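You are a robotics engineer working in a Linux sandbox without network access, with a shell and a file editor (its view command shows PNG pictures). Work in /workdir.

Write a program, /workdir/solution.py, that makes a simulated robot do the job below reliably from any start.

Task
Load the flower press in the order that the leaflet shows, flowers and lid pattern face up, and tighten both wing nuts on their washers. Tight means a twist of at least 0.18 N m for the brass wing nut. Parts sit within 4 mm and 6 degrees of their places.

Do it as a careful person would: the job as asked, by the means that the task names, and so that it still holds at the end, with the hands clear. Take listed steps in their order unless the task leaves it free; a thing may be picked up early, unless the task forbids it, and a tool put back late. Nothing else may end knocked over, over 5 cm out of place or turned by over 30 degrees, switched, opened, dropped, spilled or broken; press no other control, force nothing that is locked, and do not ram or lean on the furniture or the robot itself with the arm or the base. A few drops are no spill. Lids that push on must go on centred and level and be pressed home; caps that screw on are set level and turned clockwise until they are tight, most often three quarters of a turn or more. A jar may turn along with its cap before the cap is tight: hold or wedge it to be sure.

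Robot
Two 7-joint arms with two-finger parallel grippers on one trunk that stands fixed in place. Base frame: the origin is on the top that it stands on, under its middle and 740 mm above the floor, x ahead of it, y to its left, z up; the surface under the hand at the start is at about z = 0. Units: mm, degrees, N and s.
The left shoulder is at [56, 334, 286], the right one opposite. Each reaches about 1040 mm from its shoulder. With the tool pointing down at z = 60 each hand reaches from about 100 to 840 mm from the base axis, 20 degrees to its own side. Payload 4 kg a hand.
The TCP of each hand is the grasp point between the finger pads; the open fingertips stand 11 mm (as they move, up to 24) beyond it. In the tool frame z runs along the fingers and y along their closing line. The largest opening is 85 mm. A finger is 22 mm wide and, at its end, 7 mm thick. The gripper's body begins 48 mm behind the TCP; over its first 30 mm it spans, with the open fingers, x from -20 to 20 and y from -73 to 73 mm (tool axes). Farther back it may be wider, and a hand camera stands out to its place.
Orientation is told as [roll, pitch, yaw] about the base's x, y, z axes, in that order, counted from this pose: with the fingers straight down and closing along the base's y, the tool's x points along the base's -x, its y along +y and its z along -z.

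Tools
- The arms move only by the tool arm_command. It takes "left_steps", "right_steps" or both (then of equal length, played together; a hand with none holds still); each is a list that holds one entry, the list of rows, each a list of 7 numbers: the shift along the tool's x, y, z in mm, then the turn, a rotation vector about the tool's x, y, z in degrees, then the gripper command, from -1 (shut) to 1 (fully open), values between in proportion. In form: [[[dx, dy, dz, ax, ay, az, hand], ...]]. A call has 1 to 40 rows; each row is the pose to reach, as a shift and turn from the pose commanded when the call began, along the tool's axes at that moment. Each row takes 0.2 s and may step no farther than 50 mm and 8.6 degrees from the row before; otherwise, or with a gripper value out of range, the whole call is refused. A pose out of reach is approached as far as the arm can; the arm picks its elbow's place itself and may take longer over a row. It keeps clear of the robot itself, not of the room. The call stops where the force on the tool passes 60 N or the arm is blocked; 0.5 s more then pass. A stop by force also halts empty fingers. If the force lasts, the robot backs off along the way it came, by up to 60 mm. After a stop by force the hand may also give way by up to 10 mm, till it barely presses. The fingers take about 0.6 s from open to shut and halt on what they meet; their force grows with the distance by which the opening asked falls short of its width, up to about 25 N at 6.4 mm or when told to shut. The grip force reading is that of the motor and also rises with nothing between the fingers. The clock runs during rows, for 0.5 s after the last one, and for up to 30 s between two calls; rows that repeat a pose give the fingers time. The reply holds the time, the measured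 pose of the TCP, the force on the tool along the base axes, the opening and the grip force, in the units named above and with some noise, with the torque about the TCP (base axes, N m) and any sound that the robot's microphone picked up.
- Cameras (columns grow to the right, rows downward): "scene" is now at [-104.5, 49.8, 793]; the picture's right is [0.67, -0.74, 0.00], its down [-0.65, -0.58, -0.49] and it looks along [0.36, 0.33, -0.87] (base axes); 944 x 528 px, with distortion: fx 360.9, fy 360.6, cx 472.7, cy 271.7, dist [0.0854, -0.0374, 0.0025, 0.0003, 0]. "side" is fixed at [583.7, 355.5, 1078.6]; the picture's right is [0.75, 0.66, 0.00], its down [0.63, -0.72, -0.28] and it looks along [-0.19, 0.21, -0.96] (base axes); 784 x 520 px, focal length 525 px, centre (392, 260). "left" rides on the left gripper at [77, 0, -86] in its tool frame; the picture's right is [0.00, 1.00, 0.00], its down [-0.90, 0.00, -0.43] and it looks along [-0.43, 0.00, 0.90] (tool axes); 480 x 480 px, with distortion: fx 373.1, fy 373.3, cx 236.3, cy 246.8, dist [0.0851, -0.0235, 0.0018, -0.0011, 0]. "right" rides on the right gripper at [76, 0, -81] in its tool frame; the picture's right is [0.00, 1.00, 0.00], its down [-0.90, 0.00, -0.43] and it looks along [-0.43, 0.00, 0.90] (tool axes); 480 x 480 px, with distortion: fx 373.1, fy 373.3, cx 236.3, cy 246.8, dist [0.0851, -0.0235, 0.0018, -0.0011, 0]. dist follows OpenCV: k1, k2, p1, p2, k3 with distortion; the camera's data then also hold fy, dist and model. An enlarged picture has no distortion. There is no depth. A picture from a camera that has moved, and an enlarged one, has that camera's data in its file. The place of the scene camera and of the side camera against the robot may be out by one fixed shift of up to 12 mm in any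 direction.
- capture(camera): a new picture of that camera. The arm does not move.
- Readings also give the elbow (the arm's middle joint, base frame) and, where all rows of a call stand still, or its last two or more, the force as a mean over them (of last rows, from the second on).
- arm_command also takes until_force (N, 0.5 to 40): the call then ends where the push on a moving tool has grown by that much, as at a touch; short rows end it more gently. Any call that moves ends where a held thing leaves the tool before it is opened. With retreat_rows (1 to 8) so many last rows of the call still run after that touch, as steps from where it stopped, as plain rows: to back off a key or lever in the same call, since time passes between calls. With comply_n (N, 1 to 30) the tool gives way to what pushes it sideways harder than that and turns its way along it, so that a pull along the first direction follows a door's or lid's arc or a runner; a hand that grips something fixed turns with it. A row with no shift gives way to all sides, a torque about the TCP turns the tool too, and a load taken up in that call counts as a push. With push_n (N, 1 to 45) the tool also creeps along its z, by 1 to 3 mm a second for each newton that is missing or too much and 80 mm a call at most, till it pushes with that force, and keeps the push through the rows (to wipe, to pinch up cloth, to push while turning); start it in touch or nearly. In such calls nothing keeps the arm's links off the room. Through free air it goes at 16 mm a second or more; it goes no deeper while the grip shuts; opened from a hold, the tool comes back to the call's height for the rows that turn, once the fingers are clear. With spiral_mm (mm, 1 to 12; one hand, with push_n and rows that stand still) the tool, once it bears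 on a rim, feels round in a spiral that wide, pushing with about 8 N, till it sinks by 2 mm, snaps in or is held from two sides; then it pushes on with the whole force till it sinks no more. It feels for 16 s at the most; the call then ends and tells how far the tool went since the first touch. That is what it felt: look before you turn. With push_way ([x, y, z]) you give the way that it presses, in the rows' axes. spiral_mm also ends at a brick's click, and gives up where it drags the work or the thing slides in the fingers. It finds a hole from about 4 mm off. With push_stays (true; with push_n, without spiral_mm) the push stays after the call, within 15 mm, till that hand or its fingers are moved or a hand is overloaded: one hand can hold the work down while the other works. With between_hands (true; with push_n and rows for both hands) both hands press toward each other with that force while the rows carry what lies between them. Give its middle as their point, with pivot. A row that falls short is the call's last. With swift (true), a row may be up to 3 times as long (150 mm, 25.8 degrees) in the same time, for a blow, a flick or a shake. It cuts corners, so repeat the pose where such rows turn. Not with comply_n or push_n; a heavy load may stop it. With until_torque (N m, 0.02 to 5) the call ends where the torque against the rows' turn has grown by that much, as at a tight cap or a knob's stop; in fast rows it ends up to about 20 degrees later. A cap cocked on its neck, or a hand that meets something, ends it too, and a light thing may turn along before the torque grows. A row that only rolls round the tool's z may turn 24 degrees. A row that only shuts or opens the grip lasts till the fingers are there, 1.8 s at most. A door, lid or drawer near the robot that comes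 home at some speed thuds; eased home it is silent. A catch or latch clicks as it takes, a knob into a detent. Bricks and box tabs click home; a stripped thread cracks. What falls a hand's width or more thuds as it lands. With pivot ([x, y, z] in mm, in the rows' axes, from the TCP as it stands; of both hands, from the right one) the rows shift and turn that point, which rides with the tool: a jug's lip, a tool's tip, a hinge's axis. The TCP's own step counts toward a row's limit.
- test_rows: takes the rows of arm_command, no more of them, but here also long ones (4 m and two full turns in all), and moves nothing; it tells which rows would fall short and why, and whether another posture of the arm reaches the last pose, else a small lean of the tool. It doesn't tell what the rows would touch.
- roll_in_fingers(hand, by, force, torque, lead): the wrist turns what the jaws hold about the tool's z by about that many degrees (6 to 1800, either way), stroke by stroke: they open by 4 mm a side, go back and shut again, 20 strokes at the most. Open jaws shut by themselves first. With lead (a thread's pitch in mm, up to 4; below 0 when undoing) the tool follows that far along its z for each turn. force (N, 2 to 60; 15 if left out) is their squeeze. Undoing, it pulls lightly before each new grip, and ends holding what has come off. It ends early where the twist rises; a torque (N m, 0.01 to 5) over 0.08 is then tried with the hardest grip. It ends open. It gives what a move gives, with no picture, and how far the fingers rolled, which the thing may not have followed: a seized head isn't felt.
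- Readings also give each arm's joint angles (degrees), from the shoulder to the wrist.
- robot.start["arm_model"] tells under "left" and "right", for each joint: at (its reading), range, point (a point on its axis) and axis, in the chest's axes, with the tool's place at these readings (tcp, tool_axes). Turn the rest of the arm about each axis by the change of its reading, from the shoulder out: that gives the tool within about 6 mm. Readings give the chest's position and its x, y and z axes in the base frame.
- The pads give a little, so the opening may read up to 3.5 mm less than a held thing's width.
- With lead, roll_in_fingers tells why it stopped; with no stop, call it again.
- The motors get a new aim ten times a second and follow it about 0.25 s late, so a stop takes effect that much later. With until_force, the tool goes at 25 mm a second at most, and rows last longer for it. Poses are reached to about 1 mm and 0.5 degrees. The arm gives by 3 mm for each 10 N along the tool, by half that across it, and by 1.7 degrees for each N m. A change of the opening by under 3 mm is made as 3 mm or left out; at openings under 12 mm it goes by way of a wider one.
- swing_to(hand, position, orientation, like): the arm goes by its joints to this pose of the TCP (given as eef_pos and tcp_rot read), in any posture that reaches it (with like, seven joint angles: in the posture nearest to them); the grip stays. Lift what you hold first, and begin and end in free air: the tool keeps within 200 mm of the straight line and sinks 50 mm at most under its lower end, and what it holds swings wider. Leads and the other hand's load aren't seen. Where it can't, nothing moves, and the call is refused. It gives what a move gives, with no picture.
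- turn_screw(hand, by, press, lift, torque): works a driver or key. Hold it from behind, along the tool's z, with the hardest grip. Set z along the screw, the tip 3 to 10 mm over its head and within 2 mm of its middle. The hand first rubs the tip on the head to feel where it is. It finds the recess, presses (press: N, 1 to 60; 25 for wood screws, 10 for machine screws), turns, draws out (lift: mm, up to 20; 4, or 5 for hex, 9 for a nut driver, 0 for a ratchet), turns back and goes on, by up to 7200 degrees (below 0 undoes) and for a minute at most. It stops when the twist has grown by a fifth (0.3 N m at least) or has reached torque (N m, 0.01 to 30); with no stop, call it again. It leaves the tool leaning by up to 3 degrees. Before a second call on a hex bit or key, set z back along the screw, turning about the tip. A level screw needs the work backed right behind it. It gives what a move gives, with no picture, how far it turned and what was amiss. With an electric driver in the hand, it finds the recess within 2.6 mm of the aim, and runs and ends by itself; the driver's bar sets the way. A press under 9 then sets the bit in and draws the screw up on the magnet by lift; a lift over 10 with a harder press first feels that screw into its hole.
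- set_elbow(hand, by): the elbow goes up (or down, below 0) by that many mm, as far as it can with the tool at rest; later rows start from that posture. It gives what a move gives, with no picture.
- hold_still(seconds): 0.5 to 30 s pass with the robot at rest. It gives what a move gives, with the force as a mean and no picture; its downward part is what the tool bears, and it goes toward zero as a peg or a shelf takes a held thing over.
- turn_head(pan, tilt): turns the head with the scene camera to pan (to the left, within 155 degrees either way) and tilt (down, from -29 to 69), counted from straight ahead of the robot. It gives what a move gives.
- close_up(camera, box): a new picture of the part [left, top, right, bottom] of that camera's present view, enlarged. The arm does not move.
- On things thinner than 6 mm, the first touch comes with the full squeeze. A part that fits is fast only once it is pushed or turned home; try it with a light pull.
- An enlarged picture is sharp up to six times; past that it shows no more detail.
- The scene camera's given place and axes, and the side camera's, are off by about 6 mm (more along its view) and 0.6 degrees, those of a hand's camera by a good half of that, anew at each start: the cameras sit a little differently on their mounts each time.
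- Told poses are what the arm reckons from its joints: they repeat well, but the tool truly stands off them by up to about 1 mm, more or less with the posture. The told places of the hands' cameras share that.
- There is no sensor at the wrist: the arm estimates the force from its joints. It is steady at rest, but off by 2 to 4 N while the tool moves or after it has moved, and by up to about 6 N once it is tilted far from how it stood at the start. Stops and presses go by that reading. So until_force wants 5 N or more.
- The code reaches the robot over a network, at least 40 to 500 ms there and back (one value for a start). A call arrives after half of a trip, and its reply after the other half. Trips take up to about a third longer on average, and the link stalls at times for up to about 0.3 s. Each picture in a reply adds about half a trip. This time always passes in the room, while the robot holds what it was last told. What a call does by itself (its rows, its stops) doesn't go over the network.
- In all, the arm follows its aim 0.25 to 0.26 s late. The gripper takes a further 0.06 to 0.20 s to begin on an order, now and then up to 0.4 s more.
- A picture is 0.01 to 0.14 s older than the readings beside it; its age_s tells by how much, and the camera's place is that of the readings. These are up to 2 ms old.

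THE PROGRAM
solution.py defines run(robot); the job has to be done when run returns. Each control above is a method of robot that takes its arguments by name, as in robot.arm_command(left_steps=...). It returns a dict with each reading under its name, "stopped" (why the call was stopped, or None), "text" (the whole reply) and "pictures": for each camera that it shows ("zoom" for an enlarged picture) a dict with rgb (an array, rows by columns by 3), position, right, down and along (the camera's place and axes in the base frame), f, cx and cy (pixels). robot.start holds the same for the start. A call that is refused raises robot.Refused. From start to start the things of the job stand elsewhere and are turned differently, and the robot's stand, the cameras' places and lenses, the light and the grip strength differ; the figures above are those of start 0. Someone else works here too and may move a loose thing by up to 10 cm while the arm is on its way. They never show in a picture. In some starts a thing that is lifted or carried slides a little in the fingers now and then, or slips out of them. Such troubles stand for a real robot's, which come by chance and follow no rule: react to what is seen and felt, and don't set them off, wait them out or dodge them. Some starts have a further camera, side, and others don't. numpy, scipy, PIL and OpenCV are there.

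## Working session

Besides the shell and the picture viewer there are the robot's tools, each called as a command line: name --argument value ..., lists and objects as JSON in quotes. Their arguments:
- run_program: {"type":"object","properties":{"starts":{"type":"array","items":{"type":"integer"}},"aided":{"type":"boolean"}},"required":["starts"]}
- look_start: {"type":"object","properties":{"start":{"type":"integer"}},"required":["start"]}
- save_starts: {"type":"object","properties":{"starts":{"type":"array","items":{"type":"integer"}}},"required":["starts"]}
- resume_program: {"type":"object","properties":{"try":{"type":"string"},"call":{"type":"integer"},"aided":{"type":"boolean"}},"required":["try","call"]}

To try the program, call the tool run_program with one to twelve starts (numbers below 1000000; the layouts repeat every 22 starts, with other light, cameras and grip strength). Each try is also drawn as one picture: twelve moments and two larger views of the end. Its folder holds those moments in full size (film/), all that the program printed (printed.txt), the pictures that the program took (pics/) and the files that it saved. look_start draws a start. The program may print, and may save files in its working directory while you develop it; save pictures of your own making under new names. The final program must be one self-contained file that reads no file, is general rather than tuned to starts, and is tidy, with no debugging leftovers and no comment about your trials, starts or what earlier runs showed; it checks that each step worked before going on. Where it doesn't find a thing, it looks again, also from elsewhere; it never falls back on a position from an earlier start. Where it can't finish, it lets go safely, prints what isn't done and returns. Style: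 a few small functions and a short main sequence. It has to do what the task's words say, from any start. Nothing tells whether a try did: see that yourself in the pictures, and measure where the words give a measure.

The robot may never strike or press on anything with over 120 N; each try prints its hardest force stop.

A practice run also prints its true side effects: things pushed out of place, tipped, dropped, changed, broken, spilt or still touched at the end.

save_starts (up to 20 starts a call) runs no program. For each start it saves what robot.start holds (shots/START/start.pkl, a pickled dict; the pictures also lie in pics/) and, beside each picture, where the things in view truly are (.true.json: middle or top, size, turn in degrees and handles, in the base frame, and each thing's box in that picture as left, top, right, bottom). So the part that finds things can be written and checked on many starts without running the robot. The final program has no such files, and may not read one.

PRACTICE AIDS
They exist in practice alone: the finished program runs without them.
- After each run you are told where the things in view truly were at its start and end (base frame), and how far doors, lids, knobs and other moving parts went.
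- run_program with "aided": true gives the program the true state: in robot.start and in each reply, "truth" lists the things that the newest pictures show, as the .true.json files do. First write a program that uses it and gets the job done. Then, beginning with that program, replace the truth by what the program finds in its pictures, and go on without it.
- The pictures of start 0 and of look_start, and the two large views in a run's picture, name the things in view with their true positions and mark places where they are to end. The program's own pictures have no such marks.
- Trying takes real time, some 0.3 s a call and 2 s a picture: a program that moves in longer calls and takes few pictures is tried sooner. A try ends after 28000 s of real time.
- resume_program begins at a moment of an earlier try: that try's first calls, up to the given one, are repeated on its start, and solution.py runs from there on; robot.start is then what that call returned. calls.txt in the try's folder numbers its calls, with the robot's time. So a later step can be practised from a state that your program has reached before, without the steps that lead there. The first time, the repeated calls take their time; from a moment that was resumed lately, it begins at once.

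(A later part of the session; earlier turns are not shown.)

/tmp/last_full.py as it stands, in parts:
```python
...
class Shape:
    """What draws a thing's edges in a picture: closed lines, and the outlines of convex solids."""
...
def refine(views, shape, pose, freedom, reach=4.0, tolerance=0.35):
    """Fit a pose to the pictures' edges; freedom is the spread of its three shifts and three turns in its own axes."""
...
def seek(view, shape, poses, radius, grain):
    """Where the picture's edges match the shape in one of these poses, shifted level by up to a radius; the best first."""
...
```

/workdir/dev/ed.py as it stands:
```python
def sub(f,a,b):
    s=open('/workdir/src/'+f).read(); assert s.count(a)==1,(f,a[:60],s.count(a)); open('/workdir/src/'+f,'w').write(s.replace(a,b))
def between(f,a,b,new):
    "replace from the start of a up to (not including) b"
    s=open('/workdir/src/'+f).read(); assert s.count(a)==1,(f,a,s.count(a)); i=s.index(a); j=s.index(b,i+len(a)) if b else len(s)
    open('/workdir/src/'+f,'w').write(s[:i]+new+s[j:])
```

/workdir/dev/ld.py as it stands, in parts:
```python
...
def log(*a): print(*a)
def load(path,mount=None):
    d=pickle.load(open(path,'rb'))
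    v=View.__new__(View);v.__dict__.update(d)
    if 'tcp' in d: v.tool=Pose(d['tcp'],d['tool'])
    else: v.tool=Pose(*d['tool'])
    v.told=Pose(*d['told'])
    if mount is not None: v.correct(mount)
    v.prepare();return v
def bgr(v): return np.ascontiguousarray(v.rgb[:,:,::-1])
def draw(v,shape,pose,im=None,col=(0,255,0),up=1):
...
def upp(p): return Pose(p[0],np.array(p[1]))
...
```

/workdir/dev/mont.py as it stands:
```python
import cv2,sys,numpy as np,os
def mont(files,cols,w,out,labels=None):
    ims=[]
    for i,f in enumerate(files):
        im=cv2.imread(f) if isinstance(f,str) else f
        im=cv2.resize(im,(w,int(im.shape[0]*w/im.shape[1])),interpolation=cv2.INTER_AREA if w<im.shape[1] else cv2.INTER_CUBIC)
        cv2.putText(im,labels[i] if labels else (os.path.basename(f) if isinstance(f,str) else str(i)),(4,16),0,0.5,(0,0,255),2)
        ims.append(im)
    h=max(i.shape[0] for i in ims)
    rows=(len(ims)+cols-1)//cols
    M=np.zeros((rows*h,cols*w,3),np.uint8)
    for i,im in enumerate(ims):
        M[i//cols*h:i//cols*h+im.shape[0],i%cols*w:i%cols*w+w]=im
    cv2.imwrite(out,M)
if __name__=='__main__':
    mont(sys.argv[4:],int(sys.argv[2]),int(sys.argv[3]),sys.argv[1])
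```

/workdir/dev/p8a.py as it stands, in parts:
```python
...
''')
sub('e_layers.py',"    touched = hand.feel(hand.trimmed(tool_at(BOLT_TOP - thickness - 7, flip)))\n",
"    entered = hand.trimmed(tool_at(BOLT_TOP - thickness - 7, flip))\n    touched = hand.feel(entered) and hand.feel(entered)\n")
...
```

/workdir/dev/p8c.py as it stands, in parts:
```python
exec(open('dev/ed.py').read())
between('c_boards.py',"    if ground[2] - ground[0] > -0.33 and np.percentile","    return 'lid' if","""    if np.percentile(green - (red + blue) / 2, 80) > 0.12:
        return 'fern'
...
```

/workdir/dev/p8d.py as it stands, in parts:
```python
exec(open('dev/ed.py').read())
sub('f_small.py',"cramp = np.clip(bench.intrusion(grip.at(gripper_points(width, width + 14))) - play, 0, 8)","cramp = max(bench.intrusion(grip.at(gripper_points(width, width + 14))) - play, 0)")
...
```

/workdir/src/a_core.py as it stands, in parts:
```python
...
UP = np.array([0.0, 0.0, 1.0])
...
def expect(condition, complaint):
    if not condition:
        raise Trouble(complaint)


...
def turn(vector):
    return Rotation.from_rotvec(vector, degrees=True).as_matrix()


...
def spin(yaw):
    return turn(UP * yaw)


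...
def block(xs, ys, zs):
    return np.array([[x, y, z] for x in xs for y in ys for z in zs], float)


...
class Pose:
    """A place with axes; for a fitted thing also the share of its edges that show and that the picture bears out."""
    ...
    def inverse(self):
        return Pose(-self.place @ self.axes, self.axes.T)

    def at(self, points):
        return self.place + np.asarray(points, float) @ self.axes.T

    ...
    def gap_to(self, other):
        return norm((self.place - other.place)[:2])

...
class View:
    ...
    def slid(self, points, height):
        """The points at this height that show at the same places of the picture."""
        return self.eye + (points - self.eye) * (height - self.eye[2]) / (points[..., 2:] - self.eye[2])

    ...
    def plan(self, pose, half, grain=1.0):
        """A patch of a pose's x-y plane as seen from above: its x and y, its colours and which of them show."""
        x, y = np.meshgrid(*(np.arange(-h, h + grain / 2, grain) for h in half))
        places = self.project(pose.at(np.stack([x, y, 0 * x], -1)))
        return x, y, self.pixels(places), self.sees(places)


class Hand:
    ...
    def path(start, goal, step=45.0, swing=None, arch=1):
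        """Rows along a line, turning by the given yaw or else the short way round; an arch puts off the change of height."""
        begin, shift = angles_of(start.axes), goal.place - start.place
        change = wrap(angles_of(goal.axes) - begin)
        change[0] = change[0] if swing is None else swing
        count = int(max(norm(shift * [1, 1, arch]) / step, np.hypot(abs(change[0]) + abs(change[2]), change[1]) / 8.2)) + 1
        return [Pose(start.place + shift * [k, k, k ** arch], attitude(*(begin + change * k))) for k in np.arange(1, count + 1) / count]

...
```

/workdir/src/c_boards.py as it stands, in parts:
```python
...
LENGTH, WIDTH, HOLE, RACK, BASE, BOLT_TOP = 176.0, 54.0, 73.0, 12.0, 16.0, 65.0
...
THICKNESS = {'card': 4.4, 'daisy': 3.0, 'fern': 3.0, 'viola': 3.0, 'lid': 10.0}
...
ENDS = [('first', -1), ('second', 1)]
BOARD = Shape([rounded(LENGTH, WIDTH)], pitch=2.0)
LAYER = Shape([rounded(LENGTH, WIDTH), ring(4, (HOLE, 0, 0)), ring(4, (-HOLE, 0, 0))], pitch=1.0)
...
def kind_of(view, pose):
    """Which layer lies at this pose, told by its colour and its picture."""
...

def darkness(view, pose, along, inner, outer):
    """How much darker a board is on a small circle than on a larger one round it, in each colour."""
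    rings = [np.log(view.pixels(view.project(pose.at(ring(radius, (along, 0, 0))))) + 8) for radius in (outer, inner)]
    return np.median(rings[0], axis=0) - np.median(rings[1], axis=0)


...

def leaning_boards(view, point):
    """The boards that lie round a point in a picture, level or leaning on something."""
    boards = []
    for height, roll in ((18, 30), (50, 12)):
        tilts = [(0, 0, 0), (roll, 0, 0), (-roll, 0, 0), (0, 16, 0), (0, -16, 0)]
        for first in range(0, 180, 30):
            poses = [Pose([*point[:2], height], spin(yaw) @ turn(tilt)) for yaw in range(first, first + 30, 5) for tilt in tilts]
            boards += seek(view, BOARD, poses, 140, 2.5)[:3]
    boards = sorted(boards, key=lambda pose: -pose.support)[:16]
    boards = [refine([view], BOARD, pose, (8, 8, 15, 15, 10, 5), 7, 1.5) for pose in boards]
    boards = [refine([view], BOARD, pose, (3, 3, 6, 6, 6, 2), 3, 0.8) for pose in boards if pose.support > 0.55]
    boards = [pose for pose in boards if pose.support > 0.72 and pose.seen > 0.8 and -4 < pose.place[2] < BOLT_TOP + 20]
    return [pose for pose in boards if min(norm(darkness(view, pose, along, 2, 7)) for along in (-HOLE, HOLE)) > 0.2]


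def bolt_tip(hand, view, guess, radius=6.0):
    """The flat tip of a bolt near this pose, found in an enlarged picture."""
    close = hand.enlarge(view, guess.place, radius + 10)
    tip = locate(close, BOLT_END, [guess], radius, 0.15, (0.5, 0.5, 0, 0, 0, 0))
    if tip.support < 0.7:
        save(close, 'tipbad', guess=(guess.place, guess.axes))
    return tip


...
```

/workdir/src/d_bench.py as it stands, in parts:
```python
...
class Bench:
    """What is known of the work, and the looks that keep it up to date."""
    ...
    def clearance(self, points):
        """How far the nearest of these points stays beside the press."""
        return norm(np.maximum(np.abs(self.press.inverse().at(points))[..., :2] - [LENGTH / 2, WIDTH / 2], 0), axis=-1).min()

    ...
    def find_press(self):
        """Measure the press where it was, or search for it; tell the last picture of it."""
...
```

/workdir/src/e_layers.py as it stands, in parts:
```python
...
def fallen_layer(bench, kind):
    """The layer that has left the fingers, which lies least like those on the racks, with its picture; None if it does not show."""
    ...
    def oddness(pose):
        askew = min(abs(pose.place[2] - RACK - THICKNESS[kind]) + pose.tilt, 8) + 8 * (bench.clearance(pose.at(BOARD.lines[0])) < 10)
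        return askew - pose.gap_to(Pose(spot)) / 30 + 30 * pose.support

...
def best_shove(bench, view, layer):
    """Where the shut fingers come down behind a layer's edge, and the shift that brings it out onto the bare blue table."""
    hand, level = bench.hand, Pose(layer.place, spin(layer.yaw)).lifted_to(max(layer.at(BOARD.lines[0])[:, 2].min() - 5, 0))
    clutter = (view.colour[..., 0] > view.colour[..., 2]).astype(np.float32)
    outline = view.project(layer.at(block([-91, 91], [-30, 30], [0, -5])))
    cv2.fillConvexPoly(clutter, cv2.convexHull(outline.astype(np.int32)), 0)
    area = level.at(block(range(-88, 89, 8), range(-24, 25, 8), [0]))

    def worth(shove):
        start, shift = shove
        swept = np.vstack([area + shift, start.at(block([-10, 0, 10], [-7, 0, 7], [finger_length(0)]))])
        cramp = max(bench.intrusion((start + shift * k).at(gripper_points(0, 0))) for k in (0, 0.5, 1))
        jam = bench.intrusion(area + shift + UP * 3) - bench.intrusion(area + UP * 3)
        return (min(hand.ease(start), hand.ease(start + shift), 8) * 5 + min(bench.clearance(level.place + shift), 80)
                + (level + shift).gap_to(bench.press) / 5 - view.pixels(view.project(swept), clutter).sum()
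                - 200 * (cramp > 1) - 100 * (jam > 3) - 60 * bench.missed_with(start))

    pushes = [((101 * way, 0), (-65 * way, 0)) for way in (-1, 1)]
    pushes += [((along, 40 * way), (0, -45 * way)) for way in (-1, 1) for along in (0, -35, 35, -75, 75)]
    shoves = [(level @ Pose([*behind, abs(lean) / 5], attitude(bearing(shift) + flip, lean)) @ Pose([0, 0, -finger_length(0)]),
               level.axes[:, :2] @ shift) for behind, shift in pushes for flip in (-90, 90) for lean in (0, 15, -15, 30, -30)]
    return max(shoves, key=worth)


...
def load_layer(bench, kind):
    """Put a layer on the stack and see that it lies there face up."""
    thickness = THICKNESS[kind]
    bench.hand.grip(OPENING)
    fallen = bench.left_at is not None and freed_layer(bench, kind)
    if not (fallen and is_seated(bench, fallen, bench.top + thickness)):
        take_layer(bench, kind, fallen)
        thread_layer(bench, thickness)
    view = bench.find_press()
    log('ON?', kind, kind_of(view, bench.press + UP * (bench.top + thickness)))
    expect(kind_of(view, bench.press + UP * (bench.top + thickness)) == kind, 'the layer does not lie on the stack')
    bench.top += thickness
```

View /workdir/view/a.png

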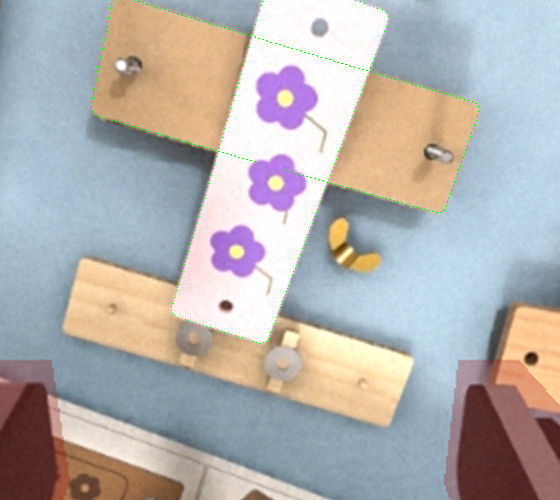

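```bash
cd /workdir && c(){ sed 's/ypr//g; s/  */ /g; s/np.float64//g' | cut -c1-${1:-170}; }; echo == 6; grep -A40 'DONE load layer 2' runs/039_start6/log.txt | grep -v '  board' | c 130 | head -24; ls runs/039_start6/*.pkl | head -8; echo == 13; grep -A400 'DONE load layer 8' runs/039_start13/log.txt | grep -E '^(washer|TROUBLE|DONE|INJECT|[0-9]+s (touched|gripped|at grip))' | c 135 | head -40
```

```text
== 6
DONE load layer 2 (daisy) 136.8
layer card [655.62 654.19 16.9 ] [-2.12 -0.45 -0.29] s0.97/1.00 card (0, 180, 0)
152s at grip [655.4 654. 31.4] [177.7 0.1 -0.1] err [ 0.25 0.11 -0.15] gap 68.0 F [0. 1.2 0.6] T [-0.05 0.14 -0.06] q [-31 66 -7 4
154s gripped [655.5 654.1 31.8] [177.7 0.1 -0.1] err [0.35 0.21 0.25] gap 54.0 F [0. 1.1 0.7] T [-0.04 0.15 -0.07] q [-31 66 -7 45
held [-0.26 0.06 -0.07] [ 0. -0.24 0.01] 0.99 0.68 54.0 0 0
bolts [406.56 575.97 0.29] [25.74 0. 0. ] s0.00/0.00 [(0.89), (0.9)] 145.85
INJECT 9 [407.1, 576.2, 113.1]
TROUBLE the part has slipped out of the fingers 166.0 injected: the held thing left the tool
fallen [ 9.25 47.28 16.88] [ -0.1 0.04 -23.2 ] s0.00/0.00 3
cramp 5.2 0
layer card [392.99 623.44 16.72] [ 25.71 -0.28 -28.11] s1.00/1.00 card (0, 180, 0)
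187s at grip [389.8 631.9 31.8] [-154. 0.3 27.5] err [-0.34 2.43 2.4 ] gap 69.1 F [-2.8 0.4 5.5] T [ 0.54 0.2 -0.01] q [-61 50 -4 
TROUBLE the part has slipped out of the fingers 188.8 stopped in row 1 (left hand): the held thing left the tool; the commanded po
fallen [ 9.36 45.31 16.69] [ 0.02 -0.05 -29.04] s0.00/0.00 3
cramp 8.9 1
shove [-91.64 45.28 24.12] [ 90.02 0. 180. ] s0.00/0.00 [65. 0.02 0. ]
210s behind it [304.1 576.8 24.6] [-64.3 0.1 0. ] err [ 0.49 0.12 -0.53] gap 0.0 F [0.5 0.1 0.6] T [0.05 0.1 0. ] q [-42 35 5 126 
214s shoved [362.6 605.5 25. ] [-64.3 0.1 0. ] err [ 0.45 0.58 -0.13] gap 0.0 F [-0.8 -1.4 0.6] T [0.21 0.01 0.04] q [-38 39 6 114
fallen [70.6 54.52 20.6 ] [ 0.19 13.12 0.24] s0.00/0.00 3
cramp 2.2 1
layer card [441.62 650.9 22.36] [26.69 7.48 17.66] s0.60/0.81 card (0, 180, -40)
TROUBLE the card layer is not where it was 228.1 None
fallen [71.92 53.81 9.8 ] [ 0.81 10.13 1.63] s0.00/0.00 3
cramp 4.5 1
runs/039_start6/v001_fallen.pkl
runs/039_start6/v002_fallen.pkl
runs/039_start6/v003_fallen.pkl
runs/039_start6/v004_layerbad.pkl
runs/039_start6/v005_fallen.pkl
runs/039_start6/v006_layerbad.pkl
runs/039_start6/v007_fallen.pkl
runs/039_start6/v008_layerbad.pkl
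== 13
DONE load layer 8 (lid) 428.9
washer [415.61 393.52 15. ] [0. 0. 0.] s0.94/1.00 grip -90 0 on deck [-25.45 -0.5 7. ]
460s at grip [416. 394.2 35.4] [-85.8 -0.1 0.1] err [ 0.72 -0.07 0.1 ] gap 32.0 F [-0.8 -1.1 2.9] T [0.17 0.29 0.21] q [-17 35 -9 122 1
461s gripped [416. 394.2 35.4] [-85.8 -0.1 0.1] err [ 0.72 -0.07 0.1 ] gap 20.0 F [-0.7 -1. 3.1] T [0.16 0.29 0.21] q [-17 35 -9 122 12
INJECT 0 [415.8, 393.9, 113.1]
TROUBLE the part has slipped out of the fingers 466.4 injected: the held thing left the tool
washer [417.15 392.65 15. ] [0. 0. 0.] s0.94/1.00 grip -90 0 on deck [-22.01 -1.21 7. ]
493s at grip [417.1 393.3 35.2] [-85.9 -0.1 0. ] err [-0.59 0.26 -0.3 ] gap 32.0 F [-1.6 -1.2 2.9] T [0.18 0.11 0.25] q [-13 34 -4 122 
494s gripped [417.2 393.3 35.4] [-85.9 -0.1 0. ] err [-0.49 0.26 -0.1 ] gap 20.0 F [-1.5 -1.2 3.3] T [0.17 0.12 0.25] q [-13 34 -4 122 
DONE fit the first washer 508.8
washer [465.69 396.96 15. ] [0. 0. 0.] s0.93/1.00 grip -90 0 on deck [25.94 -1.43 7. ]
553s at grip [466.5 396.9 35.4] [-86. 0.2 0. ] err [ 0.69 0.53 -0.1 ] gap 31.6 F [-3.4 -0.1 2.9] T [ 0.07 -0.56 0.14] q [-15 38 -8 113 
554s gripped [466.4 396.8 35.2] [-86. 0.1 0. ] err [ 0.59 0.43 -0.3 ] gap 20.0 F [-3.5 -0.1 3. ] T [ 0.06 -0.52 0.15] q [-15 38 -8 113 
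INJECT 3 [460.1, 527.0, 113.3]
TROUBLE the part has slipped out of the fingers 560.9 injected: the held thing left the tool
washer [465.14 485.15 0. ] [0. 0. 0.] s0.99/1.00 grip 60 32 on deck [32.24 87.73 -8. ]
594s touched [468.9 488.4 29.3] [63.8 31.8 -0.5] err [0. 0. 0.] gap 32.0 F [-1.8 -2.6 2.7] T [0.31 0.08 0. ] q [-42 58 -17 79 -3 70 147
TROUBLE the fingers met something beside the part 594.1 stopped in row 7 (left hand): the force on the tool changed by as much as was a
washer [465.26 484.87 0. ] [0. 0. 0.] s1.00/1.00 grip 105 32 on deck [30.72 86.92 -8. ]
622s touched [462.7 495.5 38.6] [108.8 31.9 -0.2] err [0. 0. 0.] gap 32.0 F [ 0.2 -0.2 3.3] T [0.34 0.24 0.11] q [-48 48 -8 101 -31 49 
TROUBLE the fingers met something beside the part 622.4 stopped in row 4 (left hand): the force on the tool changed by as much as was a
washer [465.25 485.13 0. ] [0. 0. 0.] s1.00/1.00 grip 150 32 on deck [30.22 87.43 -8. ]
652s touched [460. 488.1 31.9] [153.8 31.9 -0.3] err [0. 0. 0.] gap 32.0 F [-0.5 0.5 2.3] T [-0.09 0.28 0.26] q [-71 50 -41 126 -73 0 1
TROUBLE the fingers met something beside the part 651.6 stopped in row 6 (left hand): the force on the tool changed by as much as was a
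washer [465.29 485.18 0. ] [0. 0. 0.] s1.00/1.00 grip 60 32 on deck [30.24 87.49 -8. ]
680s touched [468.9 488.5 29.4] [64. 31.7 -0.6] err [0. 0. 0.] gap 32.0 F [-1.5 -1. 2.4] T [0.09 0.01 0.11] q [-36 57 -7 80 -12 71 154]
TROUBLE the fingers met something beside the part 679.8 stopped in row 7 (left hand): the force on the tool changed by as much as was a
washer [465.38 485.04 -0. ] [0. 0. 0.] s1.00/1.00 grip 105 32 on deck [30.65 87.21 -8. ]
708s touched [463.3 494.6 38.1] [109.3 31.9 -0.3] err [0. 0. 0.] gap 32.0 F [-1.7 1.7 4.2] T [-0.29 0.06 0.2 ] q [-40 47 4 102 -41 53 1
TROUBLE the fingers met something beside the part 708.4 stopped in row 5 (left hand): the force on the tool changed by as much as was a
washer [465.03 485.05 -0. ] [0. 0. 0.] s0.96/1.00 grip 150 32 on deck [30.28 87.1 -8. ]
736s touched [459.4 487.7 31.6] [154.1 31.8 0.3] err [0. 0. 0.] gap 32.0 F [-1.5 -1.2 4.1] T [0.17 0.22 0.44] q [-54 43 -16 126 -89 19 
TROUBLE the fingers met something beside the part 736.2 stopped in row 6 (left hand): the force on the tool changed by as much as was a
washer [465.45 484.97 0. ] [0. 0. 0.] s0.96/1.00 grip 15 32 on deck [30.51 86.95 -8. ]
770s at grip [468.9 485.7 25.8] [19.2 31.7 -0. ] err [1.65 0.01 0.88] gap 32.0 F [-1. 1. 6.3] T [-0.07 -0.05 -0.02] q [ -8 62 26 72 -18
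774s gripped [470.4 485.9 28.5] [19.3 31.6 0.3] err [3.15 0.21 3.58] gap 11.2 F [-1.9 1. 11.2] T [-0.51 -0.68 0.3 ] q [ -8 62 26 72 -18
TROUBLE the fingers closed on nothing 773.5 None
washer [461.14 489.4 0. ] [0. 0. 0.] s0.91/1.00 grip 60 32 on deck [28.85 92.26 -8. ]
806s touched [464.8 497. 34.9] [64.2 31.9 -0.2] err [0. 0. 0.] gap 32.0 F [-0.2 1.2 2.6] T [-0.25 0.25 0.07] q [-50 61 -31 78 8 72 138]
TROUBLE the fingers met something beside the part 805.5 stopped in row 6 (left hand): the force on the tool changed by as much as was a
```

```bash
cd /workdir && c(){ sed 's/ypr//g; s/  */ /g; s/np.float64//g' | cut -c1-${1:-170}; }; echo == 81; grep -A400 'DONE load layer 8' runs/039_start81/log.txt | grep -E '^(washer|TROUBLE|DONE|INJECT|[0-9]+s (touched|gripped))' | c 135 | head -34; echo == 0;  grep -A400 'DONE load layer 8' runs/039_start0/log.txt | grep -E '^(washer|TROUBLE|DONE|INJECT|WASHER|part|bolts|tip|[0-9]+s (touched|gripped|lowered))' | c 135 | head -24
```

```text
== 81
DONE load layer 8 (lid) 558.9
washer [ 442.3 -541.67 15. ] [0. 0. 0.] s0.95/1.00 grip -90 0 on deck [-24.77 0.11 7. ]
587s gripped [ 442.4 -542.4 36.1] [159. -0.1 -0.1] err [-0.56 -0.81 0.4 ] gap 20.1 F [-0.5 1.2 0.2] T [-0.02 -0.35 0.02] q [-36 40 -9 1
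INJECT 4 [602.2, -594.0, 113.1]
TROUBLE the part has slipped out of the fingers 593.5 injected: the held thing left the tool
washer [ 569.52 -566.98 0. ] [0. 0. 0.] s0.93/1.00 grip -165 46 on deck [-45.39 125.22 -8. ]
washer [ 569.5 -566.52 0. ] [0. 0. 0.] s0.94/1.00 grip -165 61 on deck [-45.81 125.03 -8. ]
631s gripped [ 571. -552.1 21. ] [84.4 61.3 -0.1] err [0.28 0.72 1.38] gap 15.6 F [-2.2 2.6 6.2] T [ 0.39 -0.1 0.11] q [ 22 71 31 85 40
TROUBLE the fingers closed on nothing 631.1 None
washer [ 568.64 -572.52 0. ] [0. 0. 0.] s0.94/1.00 grip -165 70 on deck [-39.24 126.58 -8. ]
661s touched [ 571.4 -548.7 19.7] [84.5 69.4 0.2] err [0. 0. 0.] gap 32.3 F [-2. 0.1 1.5] T [ 0.17 -0.25 0.09] q [ 18 74 18 81 54 65 -1
666s gripped [ 571.7 -548.4 20.1] [84.9 69.6 0.5] err [0.3 0.3 0.23] gap 16.3 F [-1.5 -0.3 2.9] T [ 0.46 -0.29 0.02] q [ 18 74 19 80 54
TROUBLE the fingers closed on nothing 665.7 None
washer [ 568.42 -572.11 0. ] [0. 0. 0.] s0.94/1.00 grip -165 70 on deck [-39.81 126.28 -8. ]
697s touched [ 572.2 -552.2 19.4] [84.2 69.1 -0.2] err [0. 0. 0.] gap 32.3 F [-1.7 -0.2 3. ] T [ 0.67 -0.45 -0.04] q [ 11 73 8 80 64 72
702s gripped [ 572.3 -552. 19.4] [84.1 69.2 -0.3] err [ 0.1 0.2 -0.17] gap 16.3 F [-1.8 -0.3 3.1] T [ 0.69 -0.46 -0.03] q [ 11 73 8 80 
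TROUBLE the fingers closed on nothing 701.8 None
washer [ 569.89 -572.64 0. ] [0. 0. 0.] s0.93/1.00 grip -165 70 on deck [-39.18 127.99 -8. ]
731s touched [ 572.7 -548.6 20.5] [84.5 70. 0.1] err [0. 0. 0.] gap 32.3 F [-2.4 0.4 2.3] T [ 0.12 -0.42 0.17] q [ 7 73 -1 80 70 78 -15
TROUBLE the fingers met something beside the part 731.4 stopped in row 6 (right hand): the force on the tool changed by as much as was 
washer [ 569.87 -572.63 0. ] [0. 0. 0.] s0.92/1.00 grip -165 70 on deck [-39.54 128.16 -8. ]
760s touched [ 573.4 -550.9 19.8] [84. 69.4 -0.4] err [0. 0. 0.] gap 32.3 F [-1.9 -0.1 1.3] T [ 0.23 -0.15 -0.01] q [ 3 74 -7 80 75 82 
766s gripped [ 573.5 -550.6 19.9] [84. 69.5 -0.4] err [ 0.1 0.3 -0.07] gap 16.3 F [-2.2 0.1 1.5] T [ 0.23 -0.17 0.03] q [ 3 74 -7 80 74
TROUBLE the fingers closed on nothing 765.6 None
washer [ 570.14 -573. 0. ] [0. 0. 0.] s0.92/1.00 grip -165 70 on deck [-39.37 128.29 -8. ]
797s touched [ 572.7 -548.4 20.5] [84.9 69.9 0.4] err [0. 0. 0.] gap 32.3 F [-2.9 0.6 3.5] T [ 0.48 -0.28 0.52] q [ 13 74 10 80 61 71 -
TROUBLE the fingers met something beside the part 796.9 stopped in row 6 (right hand): the force on the tool changed by as much as was 
washer [ 570.3 -572.94 0. ] [0. 0. 0.] s0.91/1.00 grip -165 70 on deck [-39.48 128.18 -8. ]
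826s touched [ 572.6 -550.8 20. ] [84. 69.4 -0.4] err [0. 0. 0.] gap 32.3 F [-0.9 0.3 1.5] T [ 0.21 -0.35 -0.04] q [ 8 73 1 80 68 76 -1
831s gripped [ 572.9 -550.4 20.9] [84. 69.6 -0.5] err [0.3 0.4 0.73] gap 16.3 F [-1. 0.8 1.1] T [ 0.14 -0.35 -0.03] q [ 8 73 1 80 69 76
TROUBLE the fingers closed on nothing 831.4 None
washer [ 570.43 -572.78 0. ] [0. 0. 0.] s0.94/1.00 grip -165 70 on deck [-39.97 128.36 -8. ]
862s touched [ 573.8 -551. 19.7] [84. 69.4 -0.6] err [0. 0. 0.] gap 32.3 F [-1.9 0.3 1.7] T [ 0.21 -0.26 0.23] q [ 4 73 -5 80 74 81 -15
867s gripped [ 574. -551. 19.9] [84. 69.5 -0.6] err [0.2 0. 0.03] gap 16.3 F [-2.2 0.1 2.1] T [ 0.22 -0.22 0.22] q [ 4 73 -5 80 74 81 -
== 0
DONE load layer 8 (lid) 411.7
part? [423.14 601.06 52.6 ] [422.6 600.2 52.6] [0. 0. 0.] s0.27/1.00
part? [433.11 575.66 52.6 ] [432. 575. 52.6] [0. 0. 0.] s0.24/1.00
part? [413.16 626.45 52.6 ] [412.46 626.07 52.6 ] [0. 0. 0.] s0.23/1.00
part? [409.88 410.87 15. ] [409.51 411.89 15. ] [0. 0. 0.] s0.91/1.00
part? [409.51 411.89 15. ] [408.53 411.68 15. ] [0. 0. 0.] s0.99/1.00
washer [408.43 411.29 15. ] [0. 0. 0.] s0.96/1.00 grip -90 0 on deck [-25.28 -1.29 7. ]
435s gripped [409.1 412.1 35.4] [-99.9 -0.1 0.4] err [ 0.76 0.56 -0.1 ] gap 19.9 F [0.8 1.9 0.4] T [-0.39 -0.01 0.04] q [-32 37 -25 122
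INJECT 4 [448.9, 532.5, 113.0]
TROUBLE the part has slipped out of the fingers 441.2 injected: the held thing left the tool
bolts [422.22 600.64 -2.34] [111.25 0. 0. ] s0.00/0.00 [(0.47), (0.86)] 143.87
bolts [422.27 600.67 -2.19] [111.27 0. 0. ] s0.00/0.00 [(0.45), (0.85)] 144.15
bolts [422.36 600.7 -2.65] [111.25 0. 0. ] s0.00/0.00 [(0.47), (0.85)] 143.76
bolts [422.3 600.68 -2.77] [111.24 0. 0. ] s0.00/0.00 [(0.47), (0.86)] 143.66
bolts [422.1 600.73 -2.31] [111.24 0. 0. ] s0.00/0.00 [(0.47), (0.86)] 144.06
bolts [422.1 600.72 -2.31] [111.26 0. 0. ] s0.00/0.00 [(0.45), (0.86)] 144.06
bolts [421.77 600.46 -2.68] [111.26 0. 0. ] s0.00/0.00 [(0.45), (0.85)] 143.75
bolts [421.75 600.47 -2.64] [111.25 0. 0. ] s0.00/0.00 [(0.47), (0.87)] 143.78
bolts [421.85 600.69 -2.25] [111.26 0. 0. ] s0.00/0.00 [(0.44), (0.86)] 144.11
bolts [421.87 600.7 -2.26] [111.28 0. 0. ] s0.00/0.00 [(0.52), (0.85)] 144.1
TROUBLE not all that is needed can be seen 508.5 None
bolts [422.21 600.62 -2.48] [111.25 0. 0. ] s0.00/0.00 [(0.47), (0.86)] 143.76
bolts [422.19 600.59 -2.56] [111.23 0. 0. ] s0.00/0.00 [(0.48), (0.85)] 143.86
bolts [422.07 600.37 -2.68] [111.26 0. 0. ] s0.00/0.00 [(0.44), (0.87)] 143.75
```

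```bash
cd /workdir && cat > dev/t56.py <<'E'
exec(open('dev/ld.py').read())
ims=[]
for n in ('v003_fallen','v004_layerbad','v005_fallen','v006_layerbad'):
    v=load(f'runs/039_start6/{n}.pkl');im=None
    for b in getattr(v,'boards',None) or [v.guess]: im=draw(v,BOARD,upp(b),im)
    ims.append(im)
def last(run,k,pat='*'): return sorted(glob.glob(f'runs/{run}/pics/{pat}.png'),key=lambda f:int(os.path.basename(f).split('_')[0]))[k]
ims+=[last('039_start13',-3),last('039_start13',-2),last('039_start81',-3),last('039_start81',-2)]
v=load(sorted(glob.glob('runs/039_start0/v*tipbad.pkl'))[-1]);ims.append(bgr(v))
mont(ims,5,300,'view/a.png')
E
python dev/t56.py
```

```text
(no output)
```

View /workdir/view/a.png

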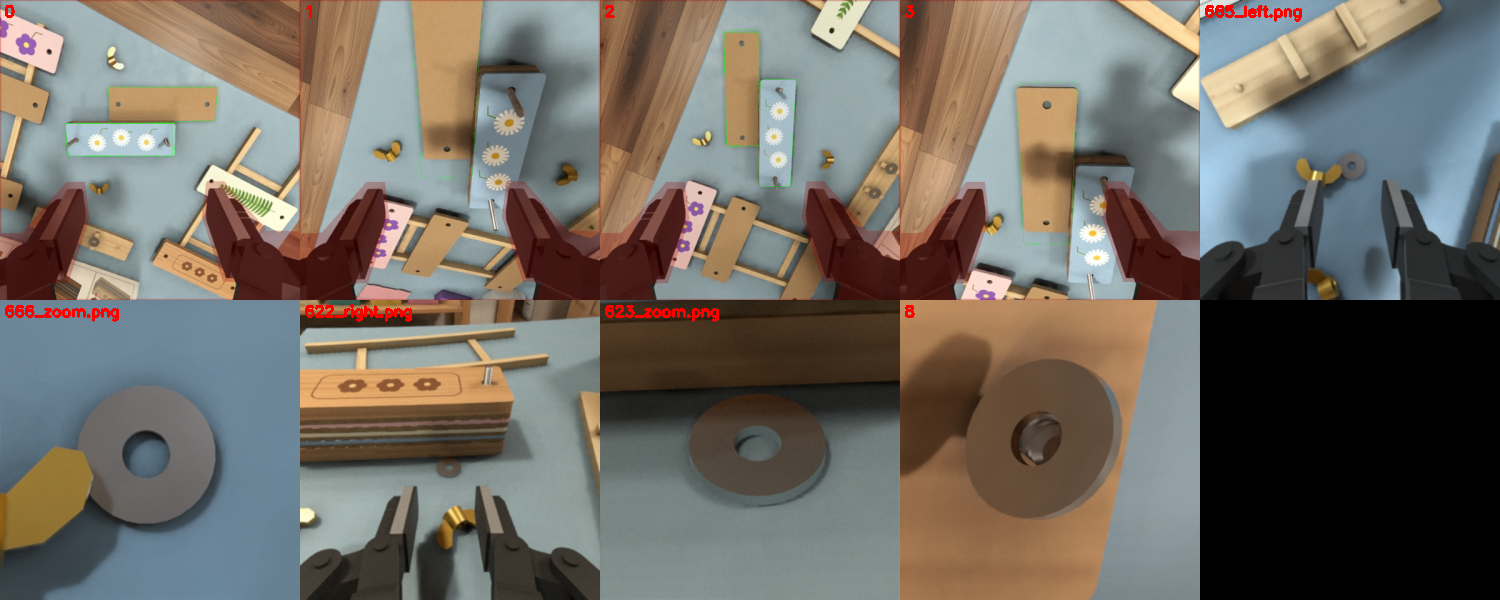

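```bash
cd /workdir && cat > dev/t57.py <<'E'
exec(open('dev/ld.py').read())
for f in sorted(glob.glob('runs/03[679]_*/v*fallen.pkl')):
    v=load(f);P=upp(v.press);seen=[]
    for b in v.boards:
        b=upp(b)
        if kind_of(v,b)!=v.kind or any(b.gap_to(s)<2 for s in seen): continue
        seen.append(b)
        old=refine([v],BOARD,b,(.1,.1,.1,0,0,0),1,.8)
        a=refine([v],LAYER,b,(3,3,8,8,8,2),3,.6)
        fl=refine([v],LAYER,Pose(v.slid(b.place,THICKNESS[v.kind]),spin(b.yaw)),(4,4,0,0,0,2),4,.6)
        r=lambda p:f'{(P.inverse()@p).place.round()} t{p.tilt:.0f} s{p.support:.2f}'
        if fl.support>.6 or abs(a.place[2]-b.place[2])>2 or a.support<.85: print(f[5:22],v.kind,r(old),'|',r(a),'| flat',r(fl))
E
python dev/t57.py | sed 's/  */ /g'; grep -h '^top' runs/03[269]_*/log.txt | awk '{print $NF}' | cut -c2-5 | sort | uniq -c | tr '\n' ' ' | sed 's/  */ /g'
```

```text
036_start38/v001_ card [11. 45. 62.] t22 s0.84 | [11. 45. 62.] t22 s0.77 | flat [15. 50. 4.] t0 s0.39
037_start81/v001_ card [ -0. -285. 35.] t13 s0.80 | [ 0. -285. 34.] t13 s0.74 | flat [ -0. -284. 4.] t0 s0.48
037_start81/v005_ card [-4. 54. 19.] t13 s0.73 | [-4. 54. 19.] t13 s0.68 | flat [-7. 55. 5.] t0 s0.55
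037_start81/v005_ card [-11. 57. 9.] t14 s0.78 | [-11. 58. 9.] t14 s0.72 | flat [-7. 59. 5.] t0 s1.00
039_start18/v002_ viola [-1. 1. 35.] t1 s0.78 | [-1. 1. 35.] t1 s0.76 | flat [ 0. -3. 3.] t0 s0.37
039_start19/v005_ fern [ -36. -134. 7.] t5 s1.00 | [ -36. -134. 7.] t5 s0.95 | flat [ -36. -134. 3.] t0 s0.85
039_start19/v006_ fern [ -62. -187. 6.] t2 s1.00 | [ -62. -187. 6.] t2 s0.93 | flat [ -62. -187. 3.] t0 s0.95
039_start19/v007_ card [109. -33. 26.] t29 s0.89 | [109. -33. 26.] t29 s0.83 | flat [110. -35. 4.] t0 s0.36
039_start19/v008_ viola [177. -85. 11.] t8 s0.99 | [177. -85. 11.] t8 s0.91 | flat [178. -85. 3.] t0 s0.64
039_start20/v001_ card [-10. 61. 5.] t1 s1.00 | [-10. 61. 5.] t1 s1.00 | flat [-10. 61. 5.] t0 s1.00
039_start20/v002_ card [48. 63. 5.] t0 s1.00 | [48. 63. 5.] t1 s1.00 | flat [48. 63. 5.] t0 s1.00
039_start20/v002_ card [51. 61. 16.] t11 s0.80 | [48. 63. 5.] t1 s1.00 | flat [48. 63. 5.] t0 s1.00
039_start20/v004_ card [ 75. 110. 12.] t7 s0.97 | [ 75. 110. 11.] t7 s0.94 | flat [ 77. 110. 4.] t0 s0.67
039_start6/v003_f card [71. 55. 21.] t13 s0.80 | [71. 55. 20.] t13 s0.74 | flat [72. 55. 4.] t0 s0.77
039_start6/v005_f card [72. 54. 10.] t10 s0.87 | [72. 54. 9.] t10 s0.82 | flat [68. 55. 4.] t0 s0.86
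039_start6/v007_f card [72. 54. 10.] t11 s0.87 | [72. 54. 10.] t10 s0.79 | flat [68. 54. 4.] t0 s0.89
039_start6/v009_f card [73. 54. 13.] t12 s0.85 | [72. 54. 12.] t12 s0.78 | flat [72. 55. 4.] t0 s0.72
039_start6/v011_f card [73. 54. 11.] t12 s0.88 | [72. 54. 11.] t11 s0.81 | flat [68. 54. 4.] t0 s0.93
039_start6/v013_f card [73. 54. 13.] t13 s0.90 | [73. 54. 13.] t12 s0.82 | flat [73. 55. 4.] t0 s0.70
039_start6/v015_f card [72. 54. 10.] t11 s0.88 | [72. 54. 9.] t10 s0.80 | flat [68. 55. 4.] t0 s0.87
039_start7/v002_f card [57. 87. 4.] t1 s0.97 | [57. 87. 4.] t1 s0.98 | flat [56. 87. 4.] t0 s0.98
 1 0.27 1 0.33 2 0.51 1 0.52 1 0.53 3 0.55 1 0.56 2 0.59 1 0.60 4 0.61 1 0.63 1 0.64 2 0.65 1 0.66 2 0.67 1 0.68 2 0.69 2 0.70 1 0.72 3 0.73 1 0.75 1 0.76 1 0.77 3 0.79 2 0.81 4 0.82 4 0.85 1 0.86 3 0.87 4 0.88 2 0.89 5 0.90 3 0.91 5 0.92 6 0.93 10 0.94 15 0.95 32 0.96 50 0.97 83 0.98 129 0.99 121 1.00 
```

```bash
cd /workdir && cat > dev/p8e.py <<'E'
exec(open('dev/ed.py').read())
between('c_boards.py',"def leaning_boards(","def bolt_tip",'''def leaning_boards(view, point):
    """The boards that lie round a point in a picture, level or leaning on something."""
    boards = []
    for height, roll, pitch in ((4, 0, 0), (18, 30, 16), (50, 12, 16)):
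        tilts = sorted({(0, 0, 0), (roll, 0, 0), (-roll, 0, 0), (0, pitch, 0), (0, -pitch, 0)})
        for first in range(0, 180, 30):
            poses = [Pose([*point[:2], height], spin(yaw) @ turn(tilt)) for yaw in range(first, first + 30, 5) for tilt in tilts]
            boards += seek(view, BOARD, poses, 140, 2.5)[:3]
    boards = sorted(boards, key=lambda pose: -pose.support)[:20]
    boards = [refine([view], BOARD, pose, (8, 8, 15, 15, 10, 5) if pose.place[2] > 4 else (6, 6, 0, 0, 0, 4), 7, 1.5) for pose in boards]
    boards = [refine([view], LAYER, pose, (3, 3, 6, 6, 6, 2), 2, 0.7) for pose in boards if pose.support > 0.55]
    boards = [pose for pose in boards if pose.support > 0.68 and pose.seen > 0.8 and -4 < pose.place[2] < BOLT_TOP + 20]
    return [pose for pose in boards if min(norm(darkness(view, pose, along, 2, 7)) for along in (-HOLE, HOLE)) > 0.2]


''')
sub('c_boards.py',"def darkness(view,",'''def is_covered(view, pose):
    """Whether something of another colour lies across a board."""
    x, y, colours, _ = view.plan(pose, (86, 24))
    hue = np.log((colours[..., 2] + 8) / (colours[..., 0] + 8))
    return np.ptp([np.median(hue[(np.abs(y) > 20) & (np.abs(x - along) < 12)]) for along in range(-72, 73, 24)]) > 0.31


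def darkness(view,''')
sub('c_boards.py',"BOARD = Shape(","FACE = block(range(-88, 89, 8), range(-24, 25, 8), [0])\nBOARD = Shape(")
sub('e_layers.py',"bench.clearance(pose.at(BOARD.lines[0])) < 10","bench.clearance(pose.at(FACE)) < 13")
sub('e_layers.py',"area = level.at(block(range(-88, 89, 8), range(-24, 25, 8), [0]))","area = level.at(FACE)")
sub('e_layers.py',"""    view = bench.find_press()
    log('ON?', kind, kind_of(view, bench.press + UP * (bench.top + thickness)))
    expect(kind_of(view, bench.press + UP * (bench.top + thickness)) == kind, 'the layer does not lie on the stack')
""","""    view, top = bench.find_press(), bench.press + UP * (bench.top + thickness)
    log('ON?', kind, kind_of(view, top), is_covered(view, top))
    expect(kind_of(view, top) == kind and not is_covered(view, top), 'the layer does not lie on the stack')
""")
E
python dev/p8e.py; cat > dev/t58.py <<'E'
exec(open('dev/ld.py').read())
from multiprocessing import Pool
def one(f):
    v=load(f);P=upp(v.press)
    class H: pass
    b=Bench(H());b.press=P;b.top=v.top;b.left_at=v.spot;b.look_at=lambda *a:v
    globals()['save']=lambda *a,**k:None; globals()['log']=lambda *a:None
    old=[upp(x) for x in v.boards if kind_of(v,upp(x))==v.kind]
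    t=time.time();new,_=fallen_layer(b,v.kind)
    r=lambda p:f'{(P.inverse()@p).place.round()} t{p.tilt:.0f} s{p.support:.2f}' if p else 'None'
    same=new and old and norm(new.place-old[0].place)<2.5
    return None if same and new.support>.85 else f'{f[5:22]} {v.kind} old {r(old[0] if old else None)} | new {r(new)} {time.time()-t:.0f}s'
fs=sorted(glob.glob('runs/03[679]_*/v*fallen.pkl'));print(len(fs))
for r in Pool(2).map(one,fs):
    if r: print(r)
E
OMP_NUM_THREADS=1 python dev/t58.py | sed 's/  */ /g'
```

```text
65multiprocessing.pool.RemoteTraceback: 
"""
Traceback (most recent call last):
  File "/workdir/dev/t58.py", line 9, in one
    t=time.time();new,_=fallen_layer(b,v.kind)
                        ~~~~~~~~~~~~^^^^^^^^^^
  File "/workdir/src/e_layers.py", line 49, in fallen_layer
    save(view, 'fallen', spot=spot, kind=kind, top=bench.top, press=_pl(bench.press), boards=[_pl(b) for b in boards])
                                                                    ^^^
NameError: name '_pl' is not defined
"""

The above exception was the direct cause of the following exception:

Traceback (most recent call last):
  File "/workdir/dev/t58.py", line 14, in <module>
    for r in Pool(2).map(one,fs):
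             ~~~~~~~~~~~^^^^^^^^
NameError: name '_pl' is not defined
```

```bash
cd /workdir && echo "def _pl(p): return None" >> dev/ld.py; OMP_NUM_THREADS=1 python dev/t58.py | sed 's/  */ /g'
```

```text
65
036_start14/v001_ card old None | new None 12s
036_start14/v002_ card old None | new None 13s
036_start14/v003_ card old None | new None 12s
036_start14/v027_ card old None | new None 12s
036_start14/v028_ card old None | new None 12s
036_start14/v029_ card old None | new None 12s
037_start81/v001_ card old [ 1. -288. 18.] t1 s0.00 | new [ 0. -285. 34.] t13 s0.74 4s
037_start81/v005_ card old [-4. 54. 19.] t13 s0.00 | new [-7. 59. 5.] t2 s1.00 4s
039_start19/v007_ card old [109. -33. 26.] t29 s0.00 | new [109. -33. 26.] t29 s0.83 4s
039_start6/v003_f card old [71. 55. 21.] t13 s0.00 | new [67. 55. 4.] t4 s1.00 4s
039_start6/v005_f card old [72. 54. 10.] t10 s0.00 | new [68. 55. 4.] t1 s0.86 4s
039_start6/v007_f card old [72. 54. 10.] t11 s0.00 | new [68. 55. 4.] t4 s0.95 4s
039_start6/v009_f card old [73. 54. 13.] t12 s0.00 | new [68. 55. 5.] t3 s0.99 4s
039_start6/v011_f card old [73. 54. 11.] t12 s0.00 | new [68. 55. 4.] t4 s0.93 4s
039_start6/v013_f card old [73. 54. 13.] t13 s0.00 | new [68. 55. 4.] t2 s0.94 4s
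039_start6/v015_f card old [72. 54. 10.] t11 s0.00 | new [68. 55. 4.] t2 s0.94 4s
```

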